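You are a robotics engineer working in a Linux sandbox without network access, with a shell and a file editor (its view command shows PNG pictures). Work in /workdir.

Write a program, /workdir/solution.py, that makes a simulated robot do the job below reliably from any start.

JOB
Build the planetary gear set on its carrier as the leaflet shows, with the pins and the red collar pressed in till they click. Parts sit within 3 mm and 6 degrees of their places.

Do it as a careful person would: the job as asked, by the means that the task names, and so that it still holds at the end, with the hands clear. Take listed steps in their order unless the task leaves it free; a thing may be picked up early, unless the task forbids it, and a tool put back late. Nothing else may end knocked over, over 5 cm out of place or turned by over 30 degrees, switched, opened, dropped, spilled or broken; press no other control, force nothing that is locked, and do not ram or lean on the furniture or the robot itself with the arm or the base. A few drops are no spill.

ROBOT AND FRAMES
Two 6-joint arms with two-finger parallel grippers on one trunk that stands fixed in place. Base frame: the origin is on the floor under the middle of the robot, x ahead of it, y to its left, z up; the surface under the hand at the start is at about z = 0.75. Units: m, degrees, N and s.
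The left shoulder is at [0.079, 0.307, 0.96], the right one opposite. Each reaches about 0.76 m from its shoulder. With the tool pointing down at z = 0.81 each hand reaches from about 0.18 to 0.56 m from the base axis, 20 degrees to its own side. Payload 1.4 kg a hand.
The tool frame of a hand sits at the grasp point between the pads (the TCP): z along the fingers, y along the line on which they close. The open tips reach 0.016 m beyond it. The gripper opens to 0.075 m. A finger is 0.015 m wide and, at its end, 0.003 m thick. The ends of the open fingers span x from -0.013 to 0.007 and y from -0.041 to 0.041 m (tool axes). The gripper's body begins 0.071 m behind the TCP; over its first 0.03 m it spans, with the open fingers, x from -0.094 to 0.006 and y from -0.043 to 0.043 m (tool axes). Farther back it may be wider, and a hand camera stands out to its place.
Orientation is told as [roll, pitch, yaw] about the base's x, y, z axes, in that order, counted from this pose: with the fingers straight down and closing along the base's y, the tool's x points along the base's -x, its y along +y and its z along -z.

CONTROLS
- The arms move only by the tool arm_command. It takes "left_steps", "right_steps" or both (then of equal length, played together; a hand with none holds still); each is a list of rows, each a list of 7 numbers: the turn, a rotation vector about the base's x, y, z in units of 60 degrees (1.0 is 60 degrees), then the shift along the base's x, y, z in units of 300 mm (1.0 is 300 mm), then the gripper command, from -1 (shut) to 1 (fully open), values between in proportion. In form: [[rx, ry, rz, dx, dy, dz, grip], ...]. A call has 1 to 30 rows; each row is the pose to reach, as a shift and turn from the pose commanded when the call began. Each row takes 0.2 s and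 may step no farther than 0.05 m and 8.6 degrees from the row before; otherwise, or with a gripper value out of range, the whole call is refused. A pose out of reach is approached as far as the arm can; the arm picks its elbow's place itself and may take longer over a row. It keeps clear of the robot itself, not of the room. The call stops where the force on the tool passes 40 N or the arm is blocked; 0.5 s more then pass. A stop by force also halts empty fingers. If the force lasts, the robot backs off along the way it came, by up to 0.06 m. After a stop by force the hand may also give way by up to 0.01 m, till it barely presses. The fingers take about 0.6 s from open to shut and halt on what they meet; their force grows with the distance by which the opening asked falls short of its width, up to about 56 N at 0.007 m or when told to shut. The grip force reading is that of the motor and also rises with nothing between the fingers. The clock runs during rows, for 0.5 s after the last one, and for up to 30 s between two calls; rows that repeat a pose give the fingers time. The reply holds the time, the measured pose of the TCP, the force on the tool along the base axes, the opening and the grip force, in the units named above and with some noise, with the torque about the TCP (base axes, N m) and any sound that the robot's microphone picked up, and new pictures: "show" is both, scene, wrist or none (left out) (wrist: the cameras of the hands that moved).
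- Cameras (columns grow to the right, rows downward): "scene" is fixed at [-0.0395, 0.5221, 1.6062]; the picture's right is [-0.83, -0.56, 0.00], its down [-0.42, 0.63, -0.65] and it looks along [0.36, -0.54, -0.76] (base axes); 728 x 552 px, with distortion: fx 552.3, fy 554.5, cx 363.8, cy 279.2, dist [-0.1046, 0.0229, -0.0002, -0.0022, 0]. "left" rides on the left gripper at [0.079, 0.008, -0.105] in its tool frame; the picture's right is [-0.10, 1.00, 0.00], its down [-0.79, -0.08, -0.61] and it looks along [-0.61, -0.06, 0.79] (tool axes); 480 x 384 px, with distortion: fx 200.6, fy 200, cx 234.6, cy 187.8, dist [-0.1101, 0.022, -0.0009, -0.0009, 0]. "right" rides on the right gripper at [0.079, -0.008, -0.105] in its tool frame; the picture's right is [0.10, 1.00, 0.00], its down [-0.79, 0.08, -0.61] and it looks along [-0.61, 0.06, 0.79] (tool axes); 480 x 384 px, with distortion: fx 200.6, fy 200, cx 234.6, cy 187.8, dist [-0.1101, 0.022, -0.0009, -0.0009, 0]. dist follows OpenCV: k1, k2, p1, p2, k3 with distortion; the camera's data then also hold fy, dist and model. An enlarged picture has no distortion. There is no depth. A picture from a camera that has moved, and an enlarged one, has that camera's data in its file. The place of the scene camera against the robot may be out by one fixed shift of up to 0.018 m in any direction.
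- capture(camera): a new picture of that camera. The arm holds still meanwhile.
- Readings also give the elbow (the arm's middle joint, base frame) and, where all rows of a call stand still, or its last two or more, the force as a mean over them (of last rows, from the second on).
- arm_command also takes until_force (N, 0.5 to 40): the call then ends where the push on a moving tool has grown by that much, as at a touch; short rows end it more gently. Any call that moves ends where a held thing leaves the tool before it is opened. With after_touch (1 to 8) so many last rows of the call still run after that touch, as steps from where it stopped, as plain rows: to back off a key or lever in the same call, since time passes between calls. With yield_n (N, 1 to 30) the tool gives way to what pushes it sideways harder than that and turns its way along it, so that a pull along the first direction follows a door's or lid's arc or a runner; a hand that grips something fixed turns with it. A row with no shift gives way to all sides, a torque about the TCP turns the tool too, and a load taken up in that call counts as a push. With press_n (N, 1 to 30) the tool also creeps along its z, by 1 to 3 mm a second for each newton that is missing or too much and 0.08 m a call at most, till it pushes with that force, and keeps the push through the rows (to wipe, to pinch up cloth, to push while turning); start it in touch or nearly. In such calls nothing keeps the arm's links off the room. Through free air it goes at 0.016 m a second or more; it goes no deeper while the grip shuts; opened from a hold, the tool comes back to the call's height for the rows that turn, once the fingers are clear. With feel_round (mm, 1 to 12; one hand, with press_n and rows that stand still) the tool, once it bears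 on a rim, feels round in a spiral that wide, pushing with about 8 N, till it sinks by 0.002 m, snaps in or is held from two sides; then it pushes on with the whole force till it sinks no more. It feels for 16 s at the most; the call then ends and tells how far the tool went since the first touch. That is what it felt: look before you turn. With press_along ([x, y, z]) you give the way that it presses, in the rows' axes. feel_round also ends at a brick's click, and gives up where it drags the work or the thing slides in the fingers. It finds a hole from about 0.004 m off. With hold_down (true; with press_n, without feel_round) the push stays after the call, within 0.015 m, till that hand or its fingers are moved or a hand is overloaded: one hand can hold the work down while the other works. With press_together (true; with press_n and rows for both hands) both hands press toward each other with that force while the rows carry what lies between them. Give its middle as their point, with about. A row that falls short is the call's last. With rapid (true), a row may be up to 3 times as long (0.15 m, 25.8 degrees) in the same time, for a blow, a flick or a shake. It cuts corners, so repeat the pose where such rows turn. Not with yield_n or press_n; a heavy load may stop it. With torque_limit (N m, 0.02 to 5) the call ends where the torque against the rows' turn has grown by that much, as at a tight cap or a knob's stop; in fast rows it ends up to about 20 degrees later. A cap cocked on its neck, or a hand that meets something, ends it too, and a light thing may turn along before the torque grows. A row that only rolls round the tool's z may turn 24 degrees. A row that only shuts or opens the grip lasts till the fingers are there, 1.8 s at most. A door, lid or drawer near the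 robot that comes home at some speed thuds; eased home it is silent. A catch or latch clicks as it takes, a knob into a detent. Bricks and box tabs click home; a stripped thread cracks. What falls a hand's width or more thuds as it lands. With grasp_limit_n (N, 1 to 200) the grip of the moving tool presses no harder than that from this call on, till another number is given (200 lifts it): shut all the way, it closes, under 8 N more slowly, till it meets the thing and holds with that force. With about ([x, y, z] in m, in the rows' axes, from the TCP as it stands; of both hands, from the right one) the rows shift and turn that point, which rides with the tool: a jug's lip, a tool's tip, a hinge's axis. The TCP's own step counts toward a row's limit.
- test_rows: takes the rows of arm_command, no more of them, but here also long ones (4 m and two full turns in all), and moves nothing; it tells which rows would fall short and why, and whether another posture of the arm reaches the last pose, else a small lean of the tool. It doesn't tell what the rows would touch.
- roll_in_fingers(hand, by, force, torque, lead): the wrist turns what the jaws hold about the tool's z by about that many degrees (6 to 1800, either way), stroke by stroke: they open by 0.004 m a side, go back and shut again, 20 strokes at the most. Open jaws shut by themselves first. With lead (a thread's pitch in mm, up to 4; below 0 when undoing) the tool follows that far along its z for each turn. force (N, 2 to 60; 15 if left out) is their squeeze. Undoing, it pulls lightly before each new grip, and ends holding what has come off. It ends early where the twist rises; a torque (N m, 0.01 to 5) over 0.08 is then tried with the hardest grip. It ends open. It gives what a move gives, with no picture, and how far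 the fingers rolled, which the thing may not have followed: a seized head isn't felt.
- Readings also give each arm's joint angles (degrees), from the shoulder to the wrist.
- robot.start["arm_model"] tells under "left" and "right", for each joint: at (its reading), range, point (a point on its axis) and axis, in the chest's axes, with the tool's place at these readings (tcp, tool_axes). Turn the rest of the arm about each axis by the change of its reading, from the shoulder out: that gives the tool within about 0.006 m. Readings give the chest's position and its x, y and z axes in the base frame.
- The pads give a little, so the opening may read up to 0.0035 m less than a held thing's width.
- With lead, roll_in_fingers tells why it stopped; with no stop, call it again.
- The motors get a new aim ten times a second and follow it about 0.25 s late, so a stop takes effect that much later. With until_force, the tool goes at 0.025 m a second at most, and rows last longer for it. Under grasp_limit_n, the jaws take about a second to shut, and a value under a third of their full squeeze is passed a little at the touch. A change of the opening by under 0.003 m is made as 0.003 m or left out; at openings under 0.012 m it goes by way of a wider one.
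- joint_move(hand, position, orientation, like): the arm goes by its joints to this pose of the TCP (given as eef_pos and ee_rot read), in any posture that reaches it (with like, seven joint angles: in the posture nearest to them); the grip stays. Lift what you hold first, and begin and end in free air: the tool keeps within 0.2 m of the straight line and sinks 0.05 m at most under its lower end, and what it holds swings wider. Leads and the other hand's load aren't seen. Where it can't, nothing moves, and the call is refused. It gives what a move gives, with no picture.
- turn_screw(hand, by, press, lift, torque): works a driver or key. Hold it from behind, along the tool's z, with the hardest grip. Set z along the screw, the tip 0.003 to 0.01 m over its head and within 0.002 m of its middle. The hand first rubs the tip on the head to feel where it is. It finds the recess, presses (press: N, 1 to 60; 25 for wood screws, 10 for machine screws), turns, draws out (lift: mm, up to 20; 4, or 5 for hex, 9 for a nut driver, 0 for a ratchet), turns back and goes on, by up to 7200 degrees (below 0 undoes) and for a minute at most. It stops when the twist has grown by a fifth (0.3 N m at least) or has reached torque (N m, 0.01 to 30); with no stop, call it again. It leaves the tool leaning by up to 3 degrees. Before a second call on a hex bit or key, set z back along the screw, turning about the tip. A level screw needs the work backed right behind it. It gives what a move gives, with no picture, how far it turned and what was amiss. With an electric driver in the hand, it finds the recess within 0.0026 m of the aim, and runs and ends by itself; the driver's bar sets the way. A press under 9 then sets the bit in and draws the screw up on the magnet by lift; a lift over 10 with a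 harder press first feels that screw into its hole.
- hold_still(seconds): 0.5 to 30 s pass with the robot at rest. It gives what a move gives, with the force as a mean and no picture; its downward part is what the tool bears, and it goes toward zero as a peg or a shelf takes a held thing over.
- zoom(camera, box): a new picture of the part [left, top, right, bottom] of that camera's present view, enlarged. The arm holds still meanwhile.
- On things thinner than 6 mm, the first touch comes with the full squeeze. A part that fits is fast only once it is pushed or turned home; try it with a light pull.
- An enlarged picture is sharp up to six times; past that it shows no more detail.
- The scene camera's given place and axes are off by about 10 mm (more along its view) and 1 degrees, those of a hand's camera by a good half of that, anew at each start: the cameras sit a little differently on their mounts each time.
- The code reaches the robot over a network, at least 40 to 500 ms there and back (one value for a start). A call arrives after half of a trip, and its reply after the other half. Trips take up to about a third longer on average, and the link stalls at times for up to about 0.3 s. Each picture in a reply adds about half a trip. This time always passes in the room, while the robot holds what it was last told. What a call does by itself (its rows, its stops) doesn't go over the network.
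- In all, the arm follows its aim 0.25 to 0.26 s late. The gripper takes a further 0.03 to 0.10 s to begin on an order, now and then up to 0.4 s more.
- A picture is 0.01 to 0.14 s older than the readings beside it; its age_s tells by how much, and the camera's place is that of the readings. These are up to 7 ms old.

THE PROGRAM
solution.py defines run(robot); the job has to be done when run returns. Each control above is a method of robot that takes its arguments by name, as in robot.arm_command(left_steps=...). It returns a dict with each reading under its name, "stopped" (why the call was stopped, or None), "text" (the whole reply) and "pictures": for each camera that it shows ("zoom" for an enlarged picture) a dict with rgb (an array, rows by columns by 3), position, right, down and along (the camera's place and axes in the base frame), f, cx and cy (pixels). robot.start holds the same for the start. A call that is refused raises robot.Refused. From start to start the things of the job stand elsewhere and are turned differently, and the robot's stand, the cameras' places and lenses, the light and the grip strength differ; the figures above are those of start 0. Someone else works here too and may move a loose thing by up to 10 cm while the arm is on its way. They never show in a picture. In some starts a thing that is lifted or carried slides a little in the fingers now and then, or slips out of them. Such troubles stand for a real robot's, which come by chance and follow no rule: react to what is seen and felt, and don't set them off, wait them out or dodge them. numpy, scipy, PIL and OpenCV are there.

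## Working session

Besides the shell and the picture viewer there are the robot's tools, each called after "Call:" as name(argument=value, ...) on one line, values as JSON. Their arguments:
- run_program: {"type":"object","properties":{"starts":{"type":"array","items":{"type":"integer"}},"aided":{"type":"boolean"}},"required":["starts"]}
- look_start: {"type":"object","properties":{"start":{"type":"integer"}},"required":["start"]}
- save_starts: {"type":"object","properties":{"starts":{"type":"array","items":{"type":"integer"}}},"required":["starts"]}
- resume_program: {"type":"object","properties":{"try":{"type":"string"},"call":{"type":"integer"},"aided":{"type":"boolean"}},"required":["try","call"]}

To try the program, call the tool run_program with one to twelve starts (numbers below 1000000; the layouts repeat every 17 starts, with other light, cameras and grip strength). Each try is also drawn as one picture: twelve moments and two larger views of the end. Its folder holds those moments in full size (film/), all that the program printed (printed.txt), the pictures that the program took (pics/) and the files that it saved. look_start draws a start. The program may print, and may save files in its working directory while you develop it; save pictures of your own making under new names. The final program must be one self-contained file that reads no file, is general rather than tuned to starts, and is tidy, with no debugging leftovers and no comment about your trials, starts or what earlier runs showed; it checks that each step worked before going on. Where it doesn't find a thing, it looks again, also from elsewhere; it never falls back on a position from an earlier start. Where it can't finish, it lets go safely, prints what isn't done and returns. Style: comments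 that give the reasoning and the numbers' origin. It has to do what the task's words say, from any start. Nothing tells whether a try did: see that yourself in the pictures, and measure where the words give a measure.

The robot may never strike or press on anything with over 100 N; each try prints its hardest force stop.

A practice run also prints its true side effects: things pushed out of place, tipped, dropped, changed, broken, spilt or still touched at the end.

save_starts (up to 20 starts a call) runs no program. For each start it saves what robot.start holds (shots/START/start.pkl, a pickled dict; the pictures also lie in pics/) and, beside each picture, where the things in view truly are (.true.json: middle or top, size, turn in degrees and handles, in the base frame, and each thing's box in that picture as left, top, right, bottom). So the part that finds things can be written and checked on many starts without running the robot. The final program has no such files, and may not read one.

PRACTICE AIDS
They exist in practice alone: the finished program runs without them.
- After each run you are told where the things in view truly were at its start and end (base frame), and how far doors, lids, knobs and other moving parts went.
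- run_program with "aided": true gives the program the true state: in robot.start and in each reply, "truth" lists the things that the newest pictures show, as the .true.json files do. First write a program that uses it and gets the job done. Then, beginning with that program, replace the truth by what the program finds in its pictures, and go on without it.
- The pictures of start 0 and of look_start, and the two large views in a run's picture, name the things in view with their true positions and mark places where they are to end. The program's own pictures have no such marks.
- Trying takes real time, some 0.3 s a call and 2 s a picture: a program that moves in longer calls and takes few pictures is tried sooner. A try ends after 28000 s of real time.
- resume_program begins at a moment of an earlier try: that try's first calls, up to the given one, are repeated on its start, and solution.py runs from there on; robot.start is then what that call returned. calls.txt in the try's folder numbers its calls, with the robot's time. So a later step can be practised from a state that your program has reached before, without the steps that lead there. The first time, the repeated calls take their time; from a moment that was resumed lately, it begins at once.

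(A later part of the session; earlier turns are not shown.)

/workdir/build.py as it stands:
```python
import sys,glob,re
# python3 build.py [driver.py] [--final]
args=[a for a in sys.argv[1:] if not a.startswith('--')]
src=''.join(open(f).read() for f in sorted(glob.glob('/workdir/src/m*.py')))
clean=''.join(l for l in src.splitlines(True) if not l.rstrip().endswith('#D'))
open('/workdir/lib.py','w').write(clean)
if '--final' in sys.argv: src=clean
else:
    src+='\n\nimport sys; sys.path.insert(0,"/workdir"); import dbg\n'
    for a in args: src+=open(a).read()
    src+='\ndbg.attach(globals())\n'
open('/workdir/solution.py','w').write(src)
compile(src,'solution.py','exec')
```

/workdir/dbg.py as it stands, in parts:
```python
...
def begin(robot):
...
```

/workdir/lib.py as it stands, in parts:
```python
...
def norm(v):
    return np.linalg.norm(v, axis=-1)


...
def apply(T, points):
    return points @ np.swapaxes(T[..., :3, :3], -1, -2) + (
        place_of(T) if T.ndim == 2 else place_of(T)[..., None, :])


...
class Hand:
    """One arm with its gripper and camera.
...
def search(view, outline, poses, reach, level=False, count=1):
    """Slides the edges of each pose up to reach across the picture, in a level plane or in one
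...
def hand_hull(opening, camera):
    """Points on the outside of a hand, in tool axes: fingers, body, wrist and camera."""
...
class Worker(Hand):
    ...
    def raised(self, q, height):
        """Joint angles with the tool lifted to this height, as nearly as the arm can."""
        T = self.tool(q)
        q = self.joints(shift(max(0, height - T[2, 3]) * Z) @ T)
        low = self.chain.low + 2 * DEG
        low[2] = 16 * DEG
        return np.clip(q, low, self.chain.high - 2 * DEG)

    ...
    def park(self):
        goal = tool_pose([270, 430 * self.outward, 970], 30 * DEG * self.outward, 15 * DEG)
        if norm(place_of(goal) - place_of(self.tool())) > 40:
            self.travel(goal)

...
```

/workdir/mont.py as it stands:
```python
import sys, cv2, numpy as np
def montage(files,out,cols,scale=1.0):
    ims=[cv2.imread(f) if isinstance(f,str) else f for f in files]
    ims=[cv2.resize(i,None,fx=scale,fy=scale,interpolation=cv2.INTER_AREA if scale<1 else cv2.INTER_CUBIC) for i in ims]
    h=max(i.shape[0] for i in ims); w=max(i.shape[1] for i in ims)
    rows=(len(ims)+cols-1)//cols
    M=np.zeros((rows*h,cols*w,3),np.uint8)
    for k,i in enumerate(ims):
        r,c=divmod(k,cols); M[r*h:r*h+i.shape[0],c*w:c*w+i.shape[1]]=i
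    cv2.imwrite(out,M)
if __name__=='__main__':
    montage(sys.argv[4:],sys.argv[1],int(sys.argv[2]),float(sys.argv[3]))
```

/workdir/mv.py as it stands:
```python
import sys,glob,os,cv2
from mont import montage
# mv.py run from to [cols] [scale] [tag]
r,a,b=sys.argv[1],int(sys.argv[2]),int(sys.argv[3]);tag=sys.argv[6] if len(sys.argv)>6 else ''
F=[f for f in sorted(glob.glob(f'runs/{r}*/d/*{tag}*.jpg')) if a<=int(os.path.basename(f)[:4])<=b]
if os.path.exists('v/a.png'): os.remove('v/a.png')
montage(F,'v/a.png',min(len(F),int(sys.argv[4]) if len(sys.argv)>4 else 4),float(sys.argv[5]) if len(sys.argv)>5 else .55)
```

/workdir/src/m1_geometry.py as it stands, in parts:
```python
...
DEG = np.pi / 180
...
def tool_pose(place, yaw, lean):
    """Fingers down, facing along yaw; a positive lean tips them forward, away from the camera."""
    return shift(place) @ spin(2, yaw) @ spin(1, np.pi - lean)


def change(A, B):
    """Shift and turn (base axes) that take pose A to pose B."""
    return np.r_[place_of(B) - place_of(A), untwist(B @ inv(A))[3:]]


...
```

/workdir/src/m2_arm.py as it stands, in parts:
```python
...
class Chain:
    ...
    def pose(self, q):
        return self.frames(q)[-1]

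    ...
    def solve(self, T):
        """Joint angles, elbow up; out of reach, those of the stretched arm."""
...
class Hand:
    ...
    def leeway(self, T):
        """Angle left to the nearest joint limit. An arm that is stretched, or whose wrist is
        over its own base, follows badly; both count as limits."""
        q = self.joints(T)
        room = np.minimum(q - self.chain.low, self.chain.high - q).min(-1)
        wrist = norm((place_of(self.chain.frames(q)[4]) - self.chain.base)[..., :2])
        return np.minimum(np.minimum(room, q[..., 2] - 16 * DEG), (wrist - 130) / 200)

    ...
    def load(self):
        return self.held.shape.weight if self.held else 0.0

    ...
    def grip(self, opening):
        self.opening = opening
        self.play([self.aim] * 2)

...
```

View /workdir/v/a.png

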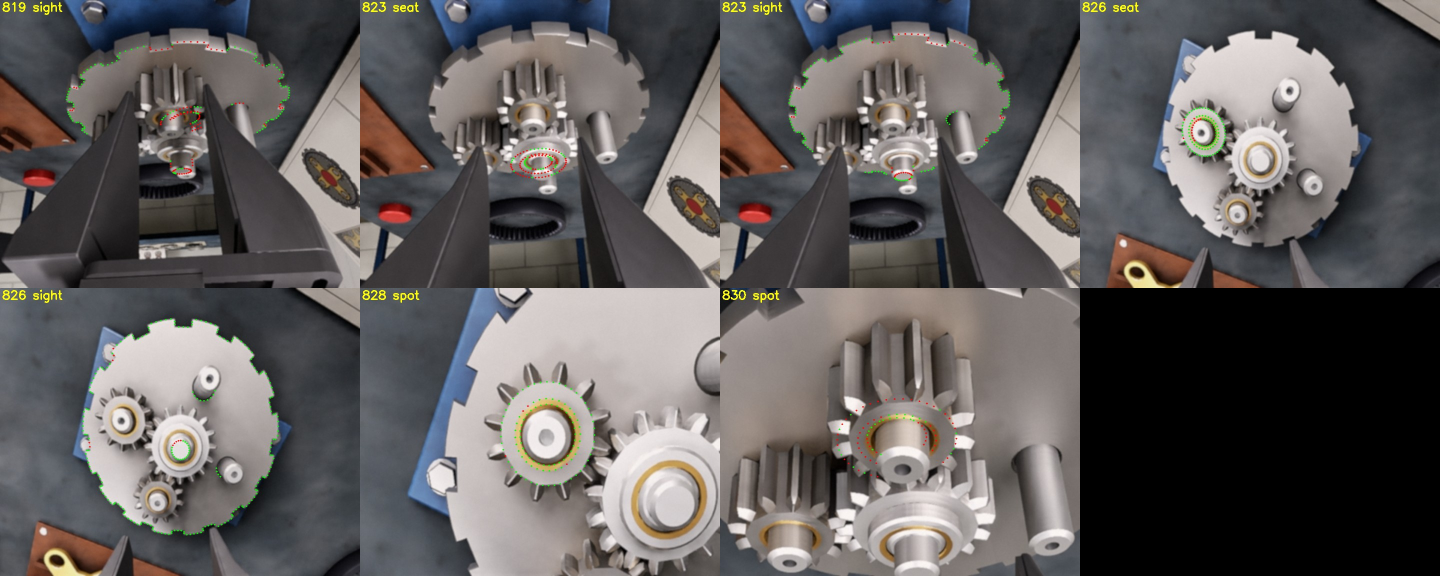

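```bash
cd /workdir && ./lg 026_start0 400 1100 'sink|options|held|carrier|push|lifted|gripped|CARRY' | head -70; python3 mv.py 026_start0 420 520 6 0.33 spot
```

```text
 406    travel right [-2.7 0.8 -0.3 0.5 -0.2 0.5] [0.2 0.2 0.8]
 407 INSERT pin [-35.0 0.0 -8.0]
 422 reached 5.53 entry 8
 424 TEXT heard: snap
 426 miss [-0.8 -0.2 0.7] [-0.6 0.1 -0.4] pinion pin [375.0 -80.0 792.0] yaw 38.0 tilt 1
 430 SEATED 0.95 [-0.0 -0.0 0.0 -0.3 0.5 0.0] pinion pin [375.0 -80.0 792.0] yaw 38.0 tilt 1
 431    travel right [0.0 -3.3 -3.3 -0.2 -0.2 0.1] [1.8 -0.5 0.5]
 433    travel left [3.6 1.4 3.5 0.0 -0.3 0.5] [-1.1 -0.1 0.5]
 434 spot pin [9.6 8.8] [-1.2 -0.6 -0.7 -0.7 -0.9 0.5] [180.4 -233.6 756.7] pinion pin [191.0 -232.0 756.0] yaw -40.0 tilt 90
 434 socket -0.20 0.22
 434 TROUBLE the ends of a pin could not be told apart
 436    travel left [-2.5 -2.5 0.9 0.3 0.3 -0.5] [1.3 -1.3 0.0]
 437 spot pin [9.3 8.2] [1.4 -3.0 -0.2 1.6 1.7 -4.5] [179.1 -234.3 755.7] pinion pin [191.0 -232.0 756.0] yaw -40.0 tilt 90
 437 socket 0.53 0.24
 437 PICK left pin [184.9 -232.6 766.0 -133.4 31.0 0.0]
 438 TEXT left hand out of reach, approached as far as the arm can: row 23 (row 23: the arm would meet the robot's body; short by 0.013 m and 2.0 degrees)
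 439    travel left [-9.0 33.6 66.0 8.4 2.6 0.4] [1.9 -3.2 1.2]
 440 TEXT left hand out of reach, approached as far as the arm can: row 1 (row 1: the arm would meet the robot's body; short by 0.007 m and 1.0 degrees)
 441 spot pin [10.0] [-2.2 0.3 -2.4 -0.1 -0.1 2.2] [181.4 -236.3 756.2] pinion pin [191.0 -232.0 756.0] yaw -40.0 tilt 90
 442 TEXT left hand out of reach, approached as far as the arm can: row 6 (row 6: joint 4 at its end (1 is at the shoulder); short by 0.008 m and 1.0 degrees)
 443 TEXT left hand out of reach, approached as far as the arm can: row 3 (row 3: joint 4 at its end (1 is at the shoulder); short by 0.009 m and 1.0 degrees)
 443 TROUBLE the fingers could not get down to the pin
 444 TEXT left hand out of reach, approached as far as the arm can: row 2 (row 2: joint 4 at its end (1 is at the shoulder); short by 0.006 m and 1.0 degrees)
 444    travel left [-70.7 49.7 64.4 12.6 -0.6 -15.7] [1.1 -1.9 -1.1]
 446 spot pin [10.0 9.2] [-0.6 0.3 0.6 -0.1 -0.1 -0.2] [178.7 -236.5 753.8] pinion pin [191.0 -232.0 756.0] yaw -40.0 tilt 90
 446 socket -0.06 0.10
 446 TROUBLE the ends of a pin could not be told apart
 448    travel left [-12.9 24.8 6.8 1.5 5.5 -2.8] [-0.6 -0.3 1.0]
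 450 spot pin [9.2 8.0] [2.7 -3.2 0.8 0.2 0.2 -1.8] [178.1 -236.2 754.3] pinion pin [191.0 -232.0 756.0] yaw -40.0 tilt 90
 450 socket 0.53 0.24
 450 PICK left pin [187.0 -232.8 764.0 -133.2 43.0 -0.0]
 451 TEXT left hand out of reach, approached as far as the arm can: row 18 (row 18: the arm would meet the robot's body; short by 0.011 m and 0.0 degrees)
 451    travel left [7.5 -2.7 66.7 0.1 -0.5 1.5] [1.2 -0.2 0.4]
 452 TEXT left hand out of reach, approached as far as the arm can: row 1 (row 1: the arm would meet the robot's body; short by 0.007 m and 0.0 degrees)
 453 spot pin [9.9] [-2.9 4.6 -0.6 0.0 0.0 1.6] [181.2 -239.0 755.2] pinion pin [191.0 -232.0 756.0] yaw -40.0 tilt 90
 454 TEXT left hand out of reach, approached as far as the arm can: row 12 (row 12: the arm would meet the robot's body; short by 0.004 m and 0.0 degrees)
 455 TEXT left hand out of reach, approached as far as the arm can: row 5 (row 5: the arm would meet the robot's body; short by 0.005 m and 0.0 degrees)
 455 TROUBLE the fingers could not get down to the pin
 456 TEXT left hand out of reach, approached as far as the arm can: row 6 (row 6: the arm can't take that pose from this posture; short by 0.006 m and 0.0 degrees)
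 456    travel left [-53.7 8.2 128.0 -4.4 2.3 -12.8] [-0.9 3.3 -0.4]
 458 spot pin [9.8 8.9] [0.4 -0.3 0.3 -0.4 -0.4 0.6] [178.0 -234.7 754.6] pinion pin [191.0 -232.0 756.0] yaw -40.0 tilt 90
 458 socket -0.16 0.19
 458 TROUBLE the ends of a pin could not be told apart
 460    travel left [0.9 -0.1 -8.3 0.8 1.4 -0.4] [0.5 -1.7 0.7]
 461 spot pin [9.3 8.4] [3.1 -3.6 0.7 0.4 0.4 -2.2] [178.2 -235.2 754.7] pinion pin [191.0 -232.0 756.0] yaw -40.0 tilt 90
 461 socket 0.52 0.26
 461 PICK left pin [184.0 -235.8 765.6 -133.2 25.0 0.0]
 462 TEXT left hand out of reach, approached as far as the arm can: row 22 (row 22: the arm would meet the robot's body; short by 0.004 m and 0.0 degrees)
 463    travel left [-8.4 47.5 72.2 8.9 2.2 1.3] [-0.6 0.2 -0.1]
 464 TEXT left hand out of reach, approached as far as the arm can: row 1 (row 1: the arm would meet the robot's body; short by 0.008 m and 1.0 degrees)
 465 spot pin [9.9] [-2.5 1.8 -2.4 0.3 0.3 1.9] [181.8 -238.2 755.5] pinion pin [191.0 -232.0 756.0] yaw -40.0 tilt 90
 466 TEXT left hand out of reach, approached as far as the arm can: row 6 (row 6: joint 4 at its end (1 is at the shoulder); short by 0.007 m and 1.0 degrees)
 467 TEXT left hand out of reach, approached as far as the arm can: row 3 (row 3: joint 4 at its end (1 is at the shoulder); short by 0.008 m and 1.0 degrees)
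 467 TROUBLE the fingers could not get down to the pin
 468 TEXT left hand out of reach, approached as far as the arm can: row 2 (row 2: joint 4 at its end (1 is at the shoulder); short by 0.006 m and 1.0 degrees)
 468    travel left [-40.5 -15.8 -49.9 5.9 5.1 -13.9] [-0.9 1.4 -1.7]
 470 spot pin [9.8 9.0] [1.0 -0.2 -1.4 0.9 1.0 -0.8] [178.9 -236.8 753.2] pinion pin [191.0 -232.0 756.0] yaw -40.0 tilt 90
 470 socket 0.22 0.17
 470 TROUBLE the ends of a pin could not be told apart
 471    travel left [-7.8 20.6 0.3 2.5 4.4 -2.1] [-0.2 -0.3 -0.3]
 473 spot pin [9.3 8.5] [0.4 -5.3 2.1 -1.2 -1.2 -0.6] [180.1 -236.8 752.2] pinion pin [191.0 -232.0 756.0] yaw -40.0 tilt 90
 473 socket 0.51 0.30
 473 PICK left pin [188.6 -233.4 760.9 -132.7 55.0 0.0]
 474 TEXT left hand out of reach, approached as far as the arm can: row 18 (row 18: the arm would meet the robot's body; short by 0.008 m and 0.0 degrees)
 474    travel left [7.0 -5.6 66.4 -0.5 0.3 0.8] [0.9 -1.7 0.9]
 475 TEXT left hand out of reach, approached as far as the arm can: row 1 (row 1: the arm would meet the robot's body; short by 0.008 m and 0.0 degrees)
 476 spot pin [9.9] [-6.3 5.6 -1.6 -1.5 -1.8 4.2] [180.7 -241.9 753.8] pinion pin [191.0 -232.0 756.0] yaw -40.0 tilt 90
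 477 TEXT left hand out of reach, approached as far as the arm can: row 12 (row 12: the arm would meet the robot's body; short by 0.005 m and 0.0 degrees)
 478 TEXT left hand out of reach, approached as far as the arm can: row 6 (row 6: the arm would meet the robot's body; short by 0.008 m and 0.0 degrees)
 478 TROUBLE the fingers could not get down to the pin
```

View /workdir/v/a.png

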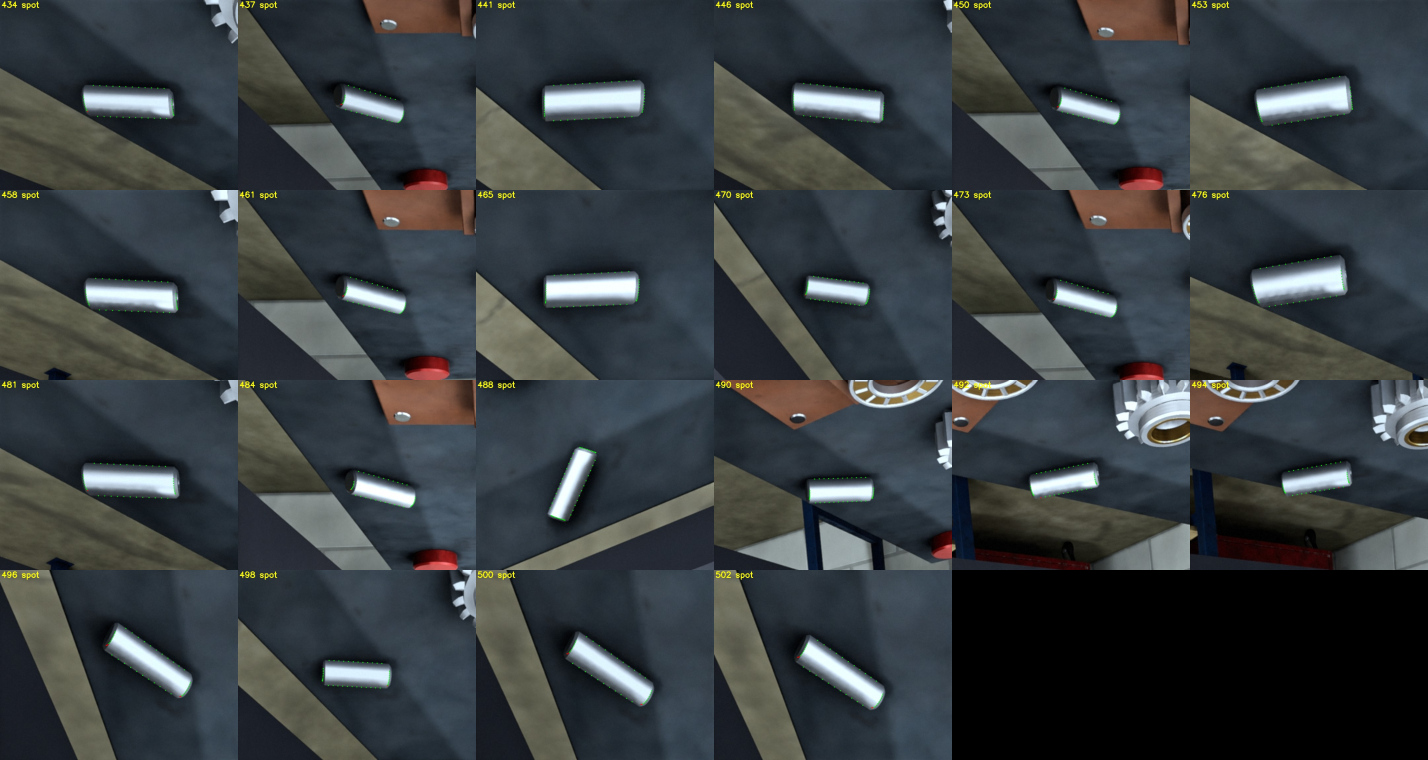

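```bash
cd /workdir && grep -l test_rows runs/*/calls.txt | head; grep -h -i -A2 "test" runs/00[1-4]*/printed.txt | head -20; python3 - <<'E'
import json,glob
for s in range(17):
    f=glob.glob(f'shots/{s}/pics/*scene.true.json')
    if not f: print(s,'none');continue
    d=json.load(open(f[0]))
    if s==0: print(str(d)[:500])
    T=d if isinstance(d,list) else d.get('things',d)
    near=[(t['name'][:10],[round(v*1000) for v in t['centre'][:2]],t.get('yaw')) for t in T if 'centre' in t and (t['centre'][0]<.27 or t['centre'][0]>.64) and not any(k in t['name'] for k in('leaf','sheet'))]
    print(s,near)
E
```

```text
runs/004_start4/calls.txt
{'time_s': 0.0, 'things': [{'name': 'needle thrust bearing', 'centre': [0.265, -0.146, 0.764], 'size': [0.033, 0.033, 0.004], 'yaw': -87.0, 'tilt': 0, 'foot_top_z': [0.762, 0.766], 'box': [413, 272, 429, 285]}, {'name': 'centre gear', 'centre': [0.274, -0.222, 0.761], 'size': [0.044, 0.044, 0.022], 'yaw': -169.0, 'tilt': 0, 'foot_top_z': [0.75, 0.771], 'box': [424, 246, 446, 265]}, {'name': 'planet pinion', 'centre': [0.48, -0.207, 0.76], 'size': [0.033, 0.033, 0.02], 'yaw': 22.0, 'tilt': 0, 'fo
0 [('needle thr', [265, -146], -87.0), ('planet pin', [237, 288], -148.0), ('star plate', [255, -44], -45.0), ('pinion pin', [191, -232], -40.0), ('lock colla', [204, -386], 17.0), ('bore plug', [260, 406], -90.0), ('bore plug', [260, 458], -90.0)]
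1 [('centre gea', [261, -297], -122.0), ('planet pin', [263, 158], 96.0)]
2 [('planet pin', [261, 188], -135.0)]
3 [('planet pin', [761, 317], 169.0)]
4 [('planet pin', [667, 331], 5.0)]
5 [('pinion pin', [767, 296], 158.0)]
6 []
7 []
8 []
9 [('pinion pin', [742, 137], -46.0)]
10 [('centre gea', [262, -231], 138.0), ('pinion pin', [250, 117], 10.0)]
11 [('planet pin', [249, 168], -99.0)]
12 [('planet pin', [733, 185], -52.0)]
13 [('planet pin', [259, 327], -87.0), ('planet pin', [265, 265], 178.0), ('pinion pin', [247, 165], -65.0)]
14 [('needle thr', [242, -89], -89.0), ('planet pin', [198, 141], 6.0), ('star plate', [255, 6], -45.0), ('pinion pin', [255, 101], 90.0), ('pinion pin', [255, 299], -133.0), ('bore plug', [260, 404], -90.0)]
15 []
16 [('centre gea', [259, -322], 3.0), ('lock colla', [244, -390], 139.0)]
```

View /workdir/start0/pics/000_scene.png

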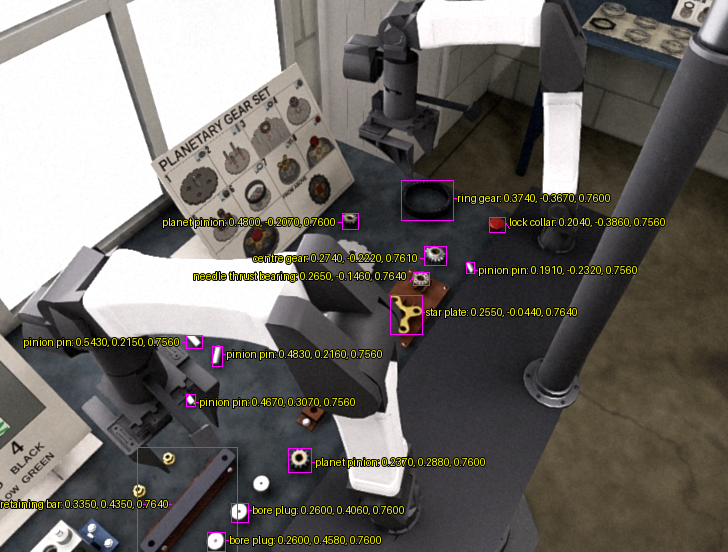

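```bash
cd /workdir && grep test_rows runs/004_start4/calls.txt | head -2 | cut -c1-300; head -c 1500 runs/004_start4/printed.txt; ls runs/004_start4; cat reach.py | head -40
```

```text
27 27.4 s test_rows
/workdir/runs/004_start4 True
cmd [0.45 0.1  0.9 ] [  0. -15.   0.] err [-1.2  1.   2.5] [-0.0966  0.2    -0.0257] [27.0, 34.4, 0.0, 76.5, 55.8, 96.5, 26.3] [-1.8, 1.5, -0.4] None
time_s: 2.2
left_eef_pos: [0.4488, 0.101, 0.9025]
left_ee_rot: [-0.1, -14.8, 0.0]
left_ft_force: [-1.8, 1.5, -0.4]
left_torque: [0.0, 0.01, 0.01]
left_finger_gap: 0.0751
left_finger_force: 0.0
left_joint angles: [27.0, 34.4, 0.0, 76.5, 55.8, 96.5, 26.3]
left_elbow: [0.2109, 0.223, 1.178]
right_eef_pos: [0.2683, -0.0526, 0.9859]
right_ee_rot: [0.0, -0.2, 0.2]
right_ft_force: [-0.3, 0.4, -0.1]
right_torque: [-0.01, -0.02, 0.01]
right_finger_gap: 0.0751
right_finger_force: 0.0
right_joint angles: [44.5, 17.9, 0.0, 82.5, 79.6, 90.2, 44.3]
right_elbow: [0.132, -0.229, 1.2109]
left joints allow a turn about the tool's z of: [80.0, -90.0]
chest position: [-0.0, -0.0, 0.9599]
chest axes: [[1.0, 0.0, 0.0], [0.0, 1.0, 0.0], [0.0, 0.0, 1.0]]
[{'name': 'needle thrust bearing', 'centre': [0.345, 0.012, 0.764], 'size': [0.033, 0.033, 0.004], 'yaw': -89.0, 'tilt': 0, 'foot_top_z': [0.762, 0.766]}, {'name': 'centre gear', 'centre': [0.348, -0.1, 0.761], 'size': [0.044, 0.044, 0.022], 'yaw': 60.0, 'tilt': 0, 'foot_top_z': [0.75, 0.771]}]
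0.9834957122802734
1.4744067192077637
cmd [0.5  0.07 0.85] [  0. -15. -20.] err [-0.6  1.6  1.6] [ 0.0909 -0.0327  0.4259] [27.5, 51.0, 0.0, 59.7, 54.3, 92.1, 7.6] [-2.7, 1.6, -0.1] None
2.663770914077759
cmd [0.5  0.07 0.85] [  0. -15. -20.] err [-0.6  1.2  1.6] [ 0.0569 -0.1268  0calls.txt
film
film.png
pics
printed.txt
solution.py
import pickle,numpy as np
from kin import *
s=pickle.load(open('shots/0/start.pkl','rb'))
C=Chain(s,'left')
print(np.degrees(C.q0)); 
for q in ([0,0,90,0,90,0],[0,90,0,0,90,0],[0,90,15,0,90,0]):
    p,R,J,P,A=C.fk(np.radians(q),True); print(q,p.round(4),R2rpy(R).round(1)); print(P.round(4).tolist(),A.round(3).tolist())
def ok(D,psi,th,z=0.79):
    p=np.array([0.06+D,0.3,z]);R=rpy2R([0,th,psi])
    best=None
    for q0 in ([0,40,80,50,90,np.clip(-psi,-110,110)],[0,40,80,50,90,np.clip(psi,-110,110)]):
        q,e=C.ik(p,R,np.radians(q0),30)
        if e<1e-4 and (q-C.lim[:,0]).min()>0.04 and (C.lim[:,1]-q).min()>0.04 and q[2]>np.radians(28): return q
for th in (-55,-45,-30,-15,0,20,38,50):
    out=[]
    for psi in (0,30,60,90,105,120,135,150):
        Ds=[D for D in np.arange(0.14,0.78,0.02) if ok(D,psi,th) is not None]
        out.append('%.2f-%.2f'%(min(Ds),max(Ds)) if Ds else '   --    ')
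    print('%4d'%th,*out)
```

```bash
cd /workdir && cat > d3.py <<'E'
def run(robot):
    import pickle
    job,S=dbg.begin(robot)
    out=[]
    for h in job.hands:
        h.errors[15:]=-1
        for y in (-232,-100,140,400*h.outward):
            for yaw in np.arange(-150,181,30):
                for lean in (7,30,52):
                    for z in (766,802):
                        xs=np.arange(330,100,-10)
                        T=tool_pose(np.c_[xs,xs*0+y,xs*0+z],yaw*DEG,lean*DEG)
                        ok=h.leeway(T)>0
                        if not ok[0] or ok.sum()<6: continue
                        Q=h.chain.solve(T);top=h.raised(Q[0],950)
                        path=np.vstack([np.linspace(h.aim,top,5)[1:],(top+Q[0])/2,Q])
                        o=h.chain.pose(h.aim)
                        rows=[[*(s[3:]/(60*DEG)).tolist(),*(s[:3]/300).tolist(),0.0] for s in [change(o,P) for P in h.chain.pose(path)]]
                        try: r=robot.test_rows(**{h.side+'_steps':rows})
                        except robot.Refused as e: r={'text':'REF '+str(e)}
                        out.append((h.side,y,yaw,lean,z,ok,{k:v for k,v in r.items() if k!='pictures'}))
    pickle.dump(out,open('probe.pkl','wb'));print(len(out))
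E
python3 build.py d3.py && cp -r src src_bak2
```

```text
(no output)
```

Call:
run_program(starts=[0])

```text
start 0: the program ran to its end; ended at 114 s after 283 calls; force stops 0; side effects: none; picture: runs/027_start0/film.png
truly, at the start (base frame, m): needle thrust bearing middle [0.265, -0.146, 0.764], turned -87.0 degrees; centre gear middle [0.274, -0.222, 0.761], turned -169.0 degrees; planet pinion middle [0.48, -0.207, 0.76], turned 22.0 degrees; planet pinion middle [0.237, 0.288, 0.76], turned -148.0 degrees; planet pinion middle [0.362, 0.046, 0.76], turned -115.0 degrees; planet pinion middle [0.427, 0.078, 0.76], turned 78.0 degrees; ring gear middle [0.374, -0.367, 0.76], turned -45.0 degrees; star plate middle [0.255, -0.044, 0.764], turned -45.0 degrees; pinion pin middle [0.483, 0.216, 0.756], turned -58.0 degrees; pinion pin middle [0.543, 0.215, 0.756], turned -12.0 degrees; pinion pin middle [0.467, 0.307, 0.756], turned 168.0 degrees; pinion pin middle [0.191, -0.232, 0.756], turned -40.0 degrees; lock collar middle [0.204, -0.386, 0.756], turned 17.0 degrees; retaining bar middle [0.335, 0.435, 0.764], turned -90.0 degrees; bore plug middle [0.26, 0.406, 0.76], turned -90.0 degrees; bore plug middle [0.26, 0.458, 0.76], turned -90.0 degrees
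truly, at the end (base frame, m): needle thrust bearing middle [0.265, -0.146, 0.764], turned -87.0 degrees; centre gear middle [0.274, -0.222, 0.761], turned -169.0 degrees; planet pinion middle [0.48, -0.207, 0.76], turned 22.0 degrees; planet pinion middle [0.237, 0.288, 0.76], turned -148.0 degrees; planet pinion middle [0.362, 0.046, 0.76], turned -115.0 degrees; planet pinion middle [0.427, 0.078, 0.76], turned 78.0 degrees; ring gear middle [0.374, -0.367, 0.76], turned -45.0 degrees; star plate middle [0.255, -0.044, 0.764], turned -45.0 degrees; pinion pin middle [0.483, 0.216, 0.756], turned -58.0 degrees; pinion pin middle [0.543, 0.215, 0.756], turned -12.0 degrees; pinion pin middle [0.467, 0.307, 0.756], turned 168.0 degrees; pinion pin middle [0.191, -0.232, 0.756], turned -40.0 degrees; lock collar middle [0.204, -0.386, 0.756], turned 17.0 degrees; retaining bar middle [0.335, 0.435, 0.764], turned -90.0 degrees; bore plug middle [0.26, 0.406, 0.76], turned -90.0 degrees; bore plug middle [0.26, 0.458, 0.76], turned -90.0 degrees
283
```

```bash
cd /workdir && python3 - <<'E'
import pickle,re
O=pickle.load(open('runs/027_start0/probe.pkl','rb'))
print(O[0][-1]);print(O[40][-1])
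from collections import Counter
print(Counter(re.sub(r'[\d.]+','#',o[-1]['text'])[:200] for o in O).most_common(8))
E
```

```text
{'stopped': None, 'text': 'left hand would fall short: row 4, 5, 6, 7, 8, 9, 10, 11, 12, 13, 14, 15, 16, 17, 18, 19, 20, 21, 22, 23, 24, 25, 26, 27, 28 (row 4: the arm would meet the other arm; short by 0.063 m and 9.0 degrees; no clear posture reaches the last pose from here)', 'left hand would fall short': 'row 4, 5, 6, 7, 8, 9, 10, 11, 12, 13, 14, 15, 16, 17, 18, 19, 20, 21, 22, 23, 24, 25, 26, 27, 28 (row 4: the arm would meet the other arm; short by 0.063 m and 9.0 degrees; no clear posture reaches the last pose from here)'}
{'stopped': None, 'text': "left hand would fall short: row 11, 12, 13, 14, 15, 16, 17, 18, 19, 20, 21, 22, 23, 24, 25, 26, 27, 28 (row 11: the arm would meet the robot's body; short by 0.004 m and 0.0 degrees; no clear posture reaches the last pose from here)", 'left hand would fall short': "row 11, 12, 13, 14, 15, 16, 17, 18, 19, 20, 21, 22, 23, 24, 25, 26, 27, 28 (row 11: the arm would meet the robot's body; short by 0.004 m and 0.0 degrees; no clear posture reaches the last pose from here)"}
[("right hand would fall short: row #, #, #, #, #, #, #, #, #, #, #, # (row #: the arm would meet the robot's body; short by # m and # degrees; no clear posture reaches the last pose from here)", 45), ('left hand would fall short: row #, #, #, #, #, #, #, #, #, #, #, #, #, #, #, #, #, #, #, #, #, #, #, #, # (row #: the arm would meet the other arm; short by # m and # degrees; no clear posture reaches', 31), ("left hand would fall short: row #, #, #, #, #, #, #, #, #, #, #, # (row #: the arm would meet the robot's body; short by # m and # degrees; no clear posture reaches the last pose from here)", 29), ("right hand would fall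 short: row #, #, #, #, #, #, #, #, #, #, #, #, #, # (row #: the arm would meet the robot's body; short by # m and # degrees; no clear posture reaches the last pose from here)", 16), ("right hand would fall short: row #, #, #, #, #, #, #, #, #, # (row #: the arm would meet the robot's body; short by # m and # degrees; no clear posture reaches the last pose from here)", 13), ("right hand would fall short: row #, #, #, #, #, #, #, #, #, #, #, #, #, #, # (row #: the arm would meet the robot's body; short by # m and # degrees; no clear posture reaches the last pose from here)", 12), ("right hand would fall short: row #, #, #, #, #, #, #, #, #, #, #, #, #, #, #, #, #, #, # (row #: the arm would meet the robot's body; short by # m and # degrees; no clear posture reaches the last pose", 11), ("right hand would fall short: row #, #, #, #, #, #, #, #, #, #, #, #, # (row #: the arm would meet the robot's body; short by # m and # degrees; no clear posture reaches the last pose from here)", 10)]
```

```bash
cd /workdir && cat > o13.py <<'E'
import pickle,re,numpy as np
from lib import *
O=pickle.load(open('runs/027_start0/probe.pkl','rb'))
R={}
for side,y,yaw,lean,z,ok,r in O:
    m=re.search(r'\(row (\d+): ([^;]*); short by ([\d.]+)',r['text'])
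    if m and 'body' in m.group(2) and int(m.group(1))>6:
        x=330-10*(int(m.group(1))-6)+float(m.group(3))*1000
        R.setdefault((lean,z,yaw),[]).append('%s%d:%d'%(side[0],y,x))
for k in sorted(R): print(k,*R[k])
print([o[-1] for o in O if 'short' not in o[-1]['text']][:1])
E
python3 o13.py
```

```text
(7, 766, np.int64(-150)) l140:271
(7, 766, np.int64(-120)) l140:261 r-400:256
(7, 766, np.int64(-90)) l140:228 l400:228 r-232:228 r-400:228
(7, 766, np.int64(-60)) l140:227 l400:227 r-232:225 r-100:225 r-400:225
(7, 766, np.int64(-30)) l140:207 l400:207 r-232:207 r-100:207 r140:207 r-400:207
(7, 766, np.int64(0)) l140:181 l400:194 r-232:218 r-100:181 r140:181 r-400:194
(7, 766, np.int64(30)) l140:207 l400:207 r-232:207 r-100:207 r-400:207
(7, 766, np.int64(60)) l140:225 l400:225 r-232:227 r-100:227 r-400:227
(7, 766, np.int64(90)) l400:228 r-232:228 r-100:228 r140:228 r-400:228
(7, 766, np.int64(120)) l400:256 r-232:261 r-100:261 r140:261
(7, 766, np.int64(150)) r-100:271 r140:271
(7, 802, np.int64(-150)) l140:254
(7, 802, np.int64(-120)) l140:251 r-400:251
(7, 802, np.int64(-90)) l140:228 l400:228 r-232:228 r-400:228
(7, 802, np.int64(-60)) l140:225 l400:225 r-232:224 r-100:224 r-400:224
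(7, 802, np.int64(-30)) l140:207 l400:206 r-232:205 r-100:205 r140:206 r-400:198
(7, 802, np.int64(0)) l140:178 l400:179 r-232:191 r-100:179 r140:178 r-400:179
(7, 802, np.int64(30)) l140:206 l400:198 r-232:206 r-100:206 r-400:206
(7, 802, np.int64(60)) l140:224 l400:224 r-232:225 r-100:225 r-400:225
(7, 802, np.int64(90)) l400:228 r-232:228 r-100:228 r-400:228
(7, 802, np.int64(120)) l400:251 r-232:251 r-100:251 r140:250
(7, 802, np.int64(150)) r-100:254 r140:254
(30, 766, np.int64(-120)) l140:245 r-400:245
(30, 766, np.int64(-90)) l140:228 r-400:228
(30, 766, np.int64(-60)) l140:239 l400:237 r-232:257 r-100:257 r-400:256
(30, 766, np.int64(-30)) l140:295 l400:228 r-232:304 r-100:304 r140:304 r-400:304
(30, 766, np.int64(0)) l140:314 l400:314 r-232:314 r-100:314 r140:314 r-400:314
(30, 766, np.int64(30)) l140:304 l400:304 r-232:295 r-100:295 r140:295 r-400:228
(30, 766, np.int64(60)) l140:257 l400:257 r-232:240 r-100:239 r140:239 r-400:237
(30, 766, np.int64(90)) l400:228 r-232:228 r-100:228 r140:228
(30, 766, np.int64(120)) l400:245 r-232:245 r-100:245 r140:245
(30, 766, np.int64(150)) r140:241
(30, 802, np.int64(-120)) l140:225 r-400:225
(30, 802, np.int64(-90)) l-100:229 l140:228 r-400:228
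(30, 802, np.int64(-60)) l-100:238 l140:239 l400:237 r-232:252 r-400:253
(30, 802, np.int64(-30)) l140:294 l400:228 r-232:298 r-100:297 r140:297 r-400:298
(30, 802, np.int64(0)) l140:314 l400:314 r-232:314 r-100:314 r140:314 r-400:314
(30, 802, np.int64(30)) l140:297 l400:298 r-232:294 r-100:294 r140:294 r-400:228
(30, 802, np.int64(60)) l140:253 l400:252 r-232:239 r-100:238 r140:239 r-400:237
(30, 802, np.int64(90)) l400:228 r-232:228 r-100:228 r140:228
(30, 802, np.int64(120)) l400:225 r-232:225 r-100:225 r140:225
(30, 802, np.int64(150)) r140:216
(52, 766, np.int64(-150)) l-100:203
(52, 766, np.int64(-120)) l-100:222 l140:222
(52, 766, np.int64(-90)) l-100:229 l140:228 r-400:229
(52, 766, np.int64(-60)) l-100:246
(52, 766, np.int64(-30)) l-100:284 l140:285 l400:244 r-232:292 r-100:292
(52, 766, np.int64(0)) l-100:306 l140:307 r-100:307 r140:307
(52, 766, np.int64(30)) l140:291 r-100:285 r140:284 r-400:245
(52, 766, np.int64(60)) r-232:245 r-100:245 r140:245
(52, 766, np.int64(90)) l400:228 r-232:228 r-100:229 r140:228
(52, 766, np.int64(120)) r-100:222 r140:222
(52, 802, np.int64(-120)) l-100:214 l140:214
(52, 802, np.int64(-90)) l-100:229 l140:228 r-400:229
(52, 802, np.int64(-60)) l-100:248 r-232:263 r-400:263
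(52, 802, np.int64(-30)) l-100:305 l140:304 l400:242 r-232:312 r-100:313
(52, 802, np.int64(0)) l-100:326 l140:324 l400:324 r-100:324 r140:324 r-400:324
(52, 802, np.int64(30)) l140:314 r-100:304 r140:305 r-400:241
(52, 802, np.int64(60)) l400:263 r-232:247 r-100:247 r140:247
(52, 802, np.int64(90)) l400:228 r-232:228 r-100:229 r140:228
(52, 802, np.int64(120)) r-100:214 r140:214
[]
```

```bash
cd /workdir && cat > d3.py <<'E'
def run(robot):
    import pickle
    job,S=dbg.begin(robot)
    out=[]
    job.hands[0].park()
    h=job.hands[1];h.errors[15:]=-1
    for opening in (75,28):
        h.grip(opening)
        for y in (-100,-240,-400):
            for yaw in (-90,-40,0,40,90,130):
                for lean in (-5,7,18,30):
                    for z in ((760,790,820,850) if y==-100 else (760,)):
                        xs=np.arange(330,100,-10)
                        T=tool_pose(np.c_[xs,xs*0+y,xs*0+z],yaw*DEG,lean*DEG)
                        ok=h.leeway(T)>0
                        if not ok[0] or ok.sum()<6: continue
                        Q=h.chain.solve(T);top=h.raised(Q[0],950)
                        path=np.vstack([np.linspace(h.aim,top,5)[1:],(top+Q[0])/2,Q])
                        o=h.chain.pose(h.aim)
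                        rows=[[*(s[3:]/(60*DEG)).tolist(),*(s[:3]/300).tolist(),2*opening/75-1] for s in [change(o,P) for P in h.chain.pose(path)]]
                        try: r=robot.test_rows(**{h.side+'_steps':rows})
                        except robot.Refused as e: r={'text':'REF '+str(e)}
                        out.append((opening,y,yaw,lean,z,ok,r['text']))
    print(robot.test_rows(right_steps=[[0,0,0,0.1,0,0,0]]))
    pickle.dump(out,open('probe.pkl','wb'));print(len(out))
E
python3 build.py d3.py
```

```text
(no output)
```

Call:
run_program(starts=[0])

```text
start 0: the program ran to its end; ended at 100 s after 243 calls; force stops 0; side effects: none; picture: runs/028_start0/film.png
truly, at the start (base frame, m): needle thrust bearing middle [0.265, -0.146, 0.764], turned -87.0 degrees; centre gear middle [0.274, -0.222, 0.761], turned -169.0 degrees; planet pinion middle [0.48, -0.207, 0.76], turned 22.0 degrees; planet pinion middle [0.237, 0.288, 0.76], turned -148.0 degrees; planet pinion middle [0.362, 0.046, 0.76], turned -115.0 degrees; planet pinion middle [0.427, 0.078, 0.76], turned 78.0 degrees; ring gear middle [0.374, -0.367, 0.76], turned -45.0 degrees; star plate middle [0.255, -0.044, 0.764], turned -45.0 degrees; pinion pin middle [0.483, 0.216, 0.756], turned -58.0 degrees; pinion pin middle [0.543, 0.215, 0.756], turned -12.0 degrees; pinion pin middle [0.467, 0.307, 0.756], turned 168.0 degrees; pinion pin middle [0.191, -0.232, 0.756], turned -40.0 degrees; lock collar middle [0.204, -0.386, 0.756], turned 17.0 degrees; retaining bar middle [0.335, 0.435, 0.764], turned -90.0 degrees; bore plug middle [0.26, 0.406, 0.76], turned -90.0 degrees; bore plug middle [0.26, 0.458, 0.76], turned -90.0 degrees
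truly, at the end (base frame, m): needle thrust bearing middle [0.265, -0.146, 0.764], turned -87.0 degrees; centre gear middle [0.274, -0.222, 0.761], turned -169.0 degrees; planet pinion middle [0.48, -0.207, 0.76], turned 22.0 degrees; planet pinion middle [0.237, 0.288, 0.76], turned -148.0 degrees; planet pinion middle [0.362, 0.046, 0.76], turned -115.0 degrees; planet pinion middle [0.427, 0.078, 0.76], turned 78.0 degrees; ring gear middle [0.374, -0.367, 0.76], turned -45.0 degrees; star plate middle [0.255, -0.044, 0.764], turned -45.0 degrees; pinion pin middle [0.483, 0.216, 0.756], turned -58.0 degrees; pinion pin middle [0.543, 0.215, 0.756], turned -12.0 degrees; pinion pin middle [0.467, 0.307, 0.756], turned 168.0 degrees; pinion pin middle [0.191, -0.232, 0.756], turned -40.0 degrees; lock collar middle [0.204, -0.386, 0.756], turned 17.0 degrees; retaining bar middle [0.335, 0.435, 0.764], turned -90.0 degrees; bore plug middle [0.26, 0.406, 0.76], turned -90.0 degrees; bore plug middle [0.26, 0.458, 0.76], turned -90.0 degrees
{'stopped': None, 'text': 'every row is in reach', 'every row is in reach': '', 'pictures': {}}
240
```

```bash
cd /workdir && cat > o13.py <<'E'
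import pickle,re,numpy as np
from lib import *
O=pickle.load(open('runs/028_start0/probe.pkl','rb'))
R={}
for op,y,yaw,lean,z,ok,r in O:
    m=re.search(r'\(row (\d+): ([^;]*); short by ([\d.]+)',r)
    x=-1
    if m:
        x=330-10*(int(m.group(1))-6)+float(m.group(3))*1000
        if 'body' not in m.group(2): x=-x
    R.setdefault((lean,yaw),{}).setdefault(op,[]).append('%d'%x)
print('y=-100 z 760 790 820 850, y=-240, y=-400; open 75 | 28')
for k in sorted(R): print(k,*R[k][75],'|',*R[k][28])
E
python3 o13.py
```

```text
y=-100 z 760 790 820 850, y=-240, y=-400; open 75 | 28
(-5, -90) 228 228 | 208 208
(-5, -40) 205 205 202 197 205 195 | 191 191 188 182 191 191
(-5, 0) 168 171 172 173 187 168 | 168 171 172 173 187 168
(-5, 40) 206 206 202 197 206 206 | 191 191 188 182 192 191
(-5, 90) 228 228 222 210 228 228 | 209 209 200 186 208 208
(-5, 130) 275 275 256 217 276 | 258 258 237 200 258
(7, -90) 228 228 | 208 208
(7, -40) 253 215 208 198 253 253 | 253 198 194 184 253 253
(7, 0) 268 180 176 173 269 269 | 268 180 176 173 269 269
(7, 40) 244 216 208 198 244 215 | 244 200 194 184 244 201
(7, 90) 228 228 221 210 228 228 | 209 205 197 186 208 207
(7, 130) 267 267 234 213 267 | 249 249 216 195 248
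(18, -90) 228 228 | 208 208
(18, -40) 280 225 215 200 280 280 | 280 210 200 184 280 280
(18, 0) 300 193 184 174 300 300 | 300 193 184 174 300 300
(18, 40) 268 224 215 200 268 225 | 268 208 200 184 268 208
(18, 90) 228 228 222 210 228 -271 | 208 205 198 186 208 -271
(18, 130) 258 246 224 210 | 240 228 206 191
(30, -90) 228 | 208
(30, -40) 292 292 224 201 292 292 | 292 292 208 186 292 292
(30, 0) 314 314 194 177 314 314 | 314 314 194 177 314 314
(30, 40) 280 280 224 201 280 233 | 280 280 208 186 280 218
(30, 90) 228 228 224 210 228 | 205 205 201 186 205
(30, 130) 246 229 217 207 | 229 212 199 190
```

```bash
cd /workdir && cat > o13.py <<'E'
import pickle,re,numpy as np
from lib import *
class R: start=pickle.load(open('runs/028_start0/start.pkl','rb'))
H={s:Hand(R,s) for s in('left','right')}
D=[]
for op,y,yaw,lean,z,ok,r in pickle.load(open('runs/028_start0/probe.pkl','rb')): D.append(('right',op,y,yaw,lean,z,r))
for side,y,yaw,lean,z,ok,r in pickle.load(open('runs/027_start0/probe.pkl','rb')): D.append((side,75,y,yaw,lean,z,r['text']))
E=[]
for side,op,y,yaw,lean,z,r in D:
    m=re.search(r'\(row (\d+): ([^;]*); short by ([\d.]+)',r)
    if m and 'body' in m.group(2) and int(m.group(1))>6: E.append((side,op,y,yaw,lean,z,330-10*(int(m.group(1))-6)+float(m.group(3))*1000))
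xs=np.arange(345,140,-2.)
P=[apply(tool_pose(np.c_[xs,xs*0+y,xs*0+z],yaw*DEG,lean*DEG),hand_hull(op,H[side].nominal_mount)) for side,op,y,yaw,lean,z,x in E]
def pred(F,T,Rb,Tb):
    out=[]
    for e,p in zip(E,P):
        c=np.maximum(np.maximum(p[...,0]-F,p[...,2]-T),abs(p[...,1])-440)
        c=np.minimum(c,np.maximum(norm((p-H[e[0]].chain.base)[...,:2])-Rb,p[...,2]-Tb)).min(1)
        out.append(xs[np.argmax(c<0)] if (c<0).any() else 140)
    return np.array(out)-[e[-1] for e in E]
print(H['right'].chain.base)
for F in (166,170):
  for T in (840,844,848,852,856):
    d=pred(F,T,65,960);print(F,T,np.percentile(d,[0,3,10,50,90,97,100]).round())
d=pred(168,846,65,960)
for e,v in zip(E,d):
    if abs(v)>12: print(e[0][0],*e[1:6],int(e[6]),int(v),end='; ')
E
python3 o13.py; grep -A2 found runs/026_start0/log.txt
```

```text
[  60.1 -299.9  959.9]
166 840 [-90. -32. -18.  -5.   5.  15.  34.]
166 844 [-24. -19. -13.  -4.   5.  15.  34.]
166 848 [-24. -18. -11.  -3.   7.  42.  82.]
166 852 [-20. -15.  -8.  -1.   9.  46.  84.]
166 856 [-20. -12.  -6.  -1.  11.  54.  93.]
170 840 [-86. -29. -14.  -1.   8.  17.  34.]
170 844 [-20. -15.  -9.   0.   8.  17.  34.]
170 848 [-20. -14.  -7.   1.  10.  45.  86.]
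170 852 [-16. -11.  -4.   3.  13.  50.  88.]
170 856 [-16.  -8.  -2.   3.  14.  58.  97.]
r 75 -100 130 -5 790 275 -14; r 75 -100 130 -5 820 256 -19; r 75 -100 130 7 790 267 -22; r 75 -100 130 18 760 258 -15; r 75 -100 130 18 790 246 -15; r 75 -100 130 30 760 246 -15; r 75 -240 0 -5 760 187 20; r 28 -100 130 -5 790 258 -15; r 28 -100 130 -5 820 237 -18; r 28 -100 130 7 790 249 -22; r 28 -100 130 18 760 240 -15; r 28 -100 130 18 790 228 -15; r 28 -100 130 30 760 229 -16; r 28 -240 0 -5 760 187 20; r 28 -400 40 30 760 218 23; l 75 -100 -30 52 766 284 19; l 75 -100 0 52 766 306 15; l 75 140 -150 7 802 254 -21; l 75 140 -120 7 766 261 -14; l 75 140 -120 7 802 251 -20; l 75 140 -120 30 766 245 -16; l 75 140 -30 52 766 285 18; l 75 140 0 30 802 314 -13; l 75 140 0 52 766 307 14; l 75 140 30 52 766 291 20; l 75 400.0 -30 52 766 244 19; l 75 400.0 0 7 766 194 -13; l 75 400.0 0 30 802 314 -13; l 75 400.0 30 7 802 198 13; l 75 400.0 120 7 766 256 -15; l 75 400.0 120 7 802 251 -20; l 75 400.0 120 30 766 245 -16; r 75 -232 -30 52 766 292 21; r 75 -232 0 7 802 191 34; r 75 -232 30 7 766 207 20; r 75 -232 30 7 802 206 21; r 75 -232 120 7 766 261 -14; r 75 -232 120 7 802 251 -20; r 75 -232 120 30 766 245 -16; r 75 -100 -30 52 766 292 21; r 75 -100 0 52 766 307 14; r 75 -100 30 52 766 285 18; r 75 -100 120 7 766 261 -14; r 75 -100 120 7 802 251 -20; r 75 -100 120 30 766 245 -16; r 75 -100 150 7 802 254 -21; r 75 140 0 52 766 307 14; r 75 140 30 52 766 284 19; r 75 140 120 7 766 261 -14; r 75 140 120 7 802 250 -19; r 75 140 120 30 766 245 -16; r 75 140 150 7 802 254 -21; r 75 -400.0 -120 7 766 256 -15; r 75 -400.0 -120 7 802 251 -20; r 75 -400.0 -120 30 766 245 -16; r 75 -400.0 -30 7 802 198 15; r 75 -400.0 0 7 766 194 -13; r 75 -400.0 30 52 766 245 18;   93 found [1, 1, 1, 1, 4, 1, 4] [400.4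 -77.4 782.0]
  93 [-0.2 -0.0 0.1 3.0 -1.9 4.5 -1.1 -3.7 -2.5 3.0 -0.4 -1.9 -0.4 -0.3 0.1 -0.5 -0.0 -0.4]
  93 [0.2 0.1 -0.1 2.7 0.4 -3.2 1.1 3.7 -1.8 -5.2 0.0 5.0 0.2 -0.2 -0.1 -1.0 -0.0 -0.1]
```

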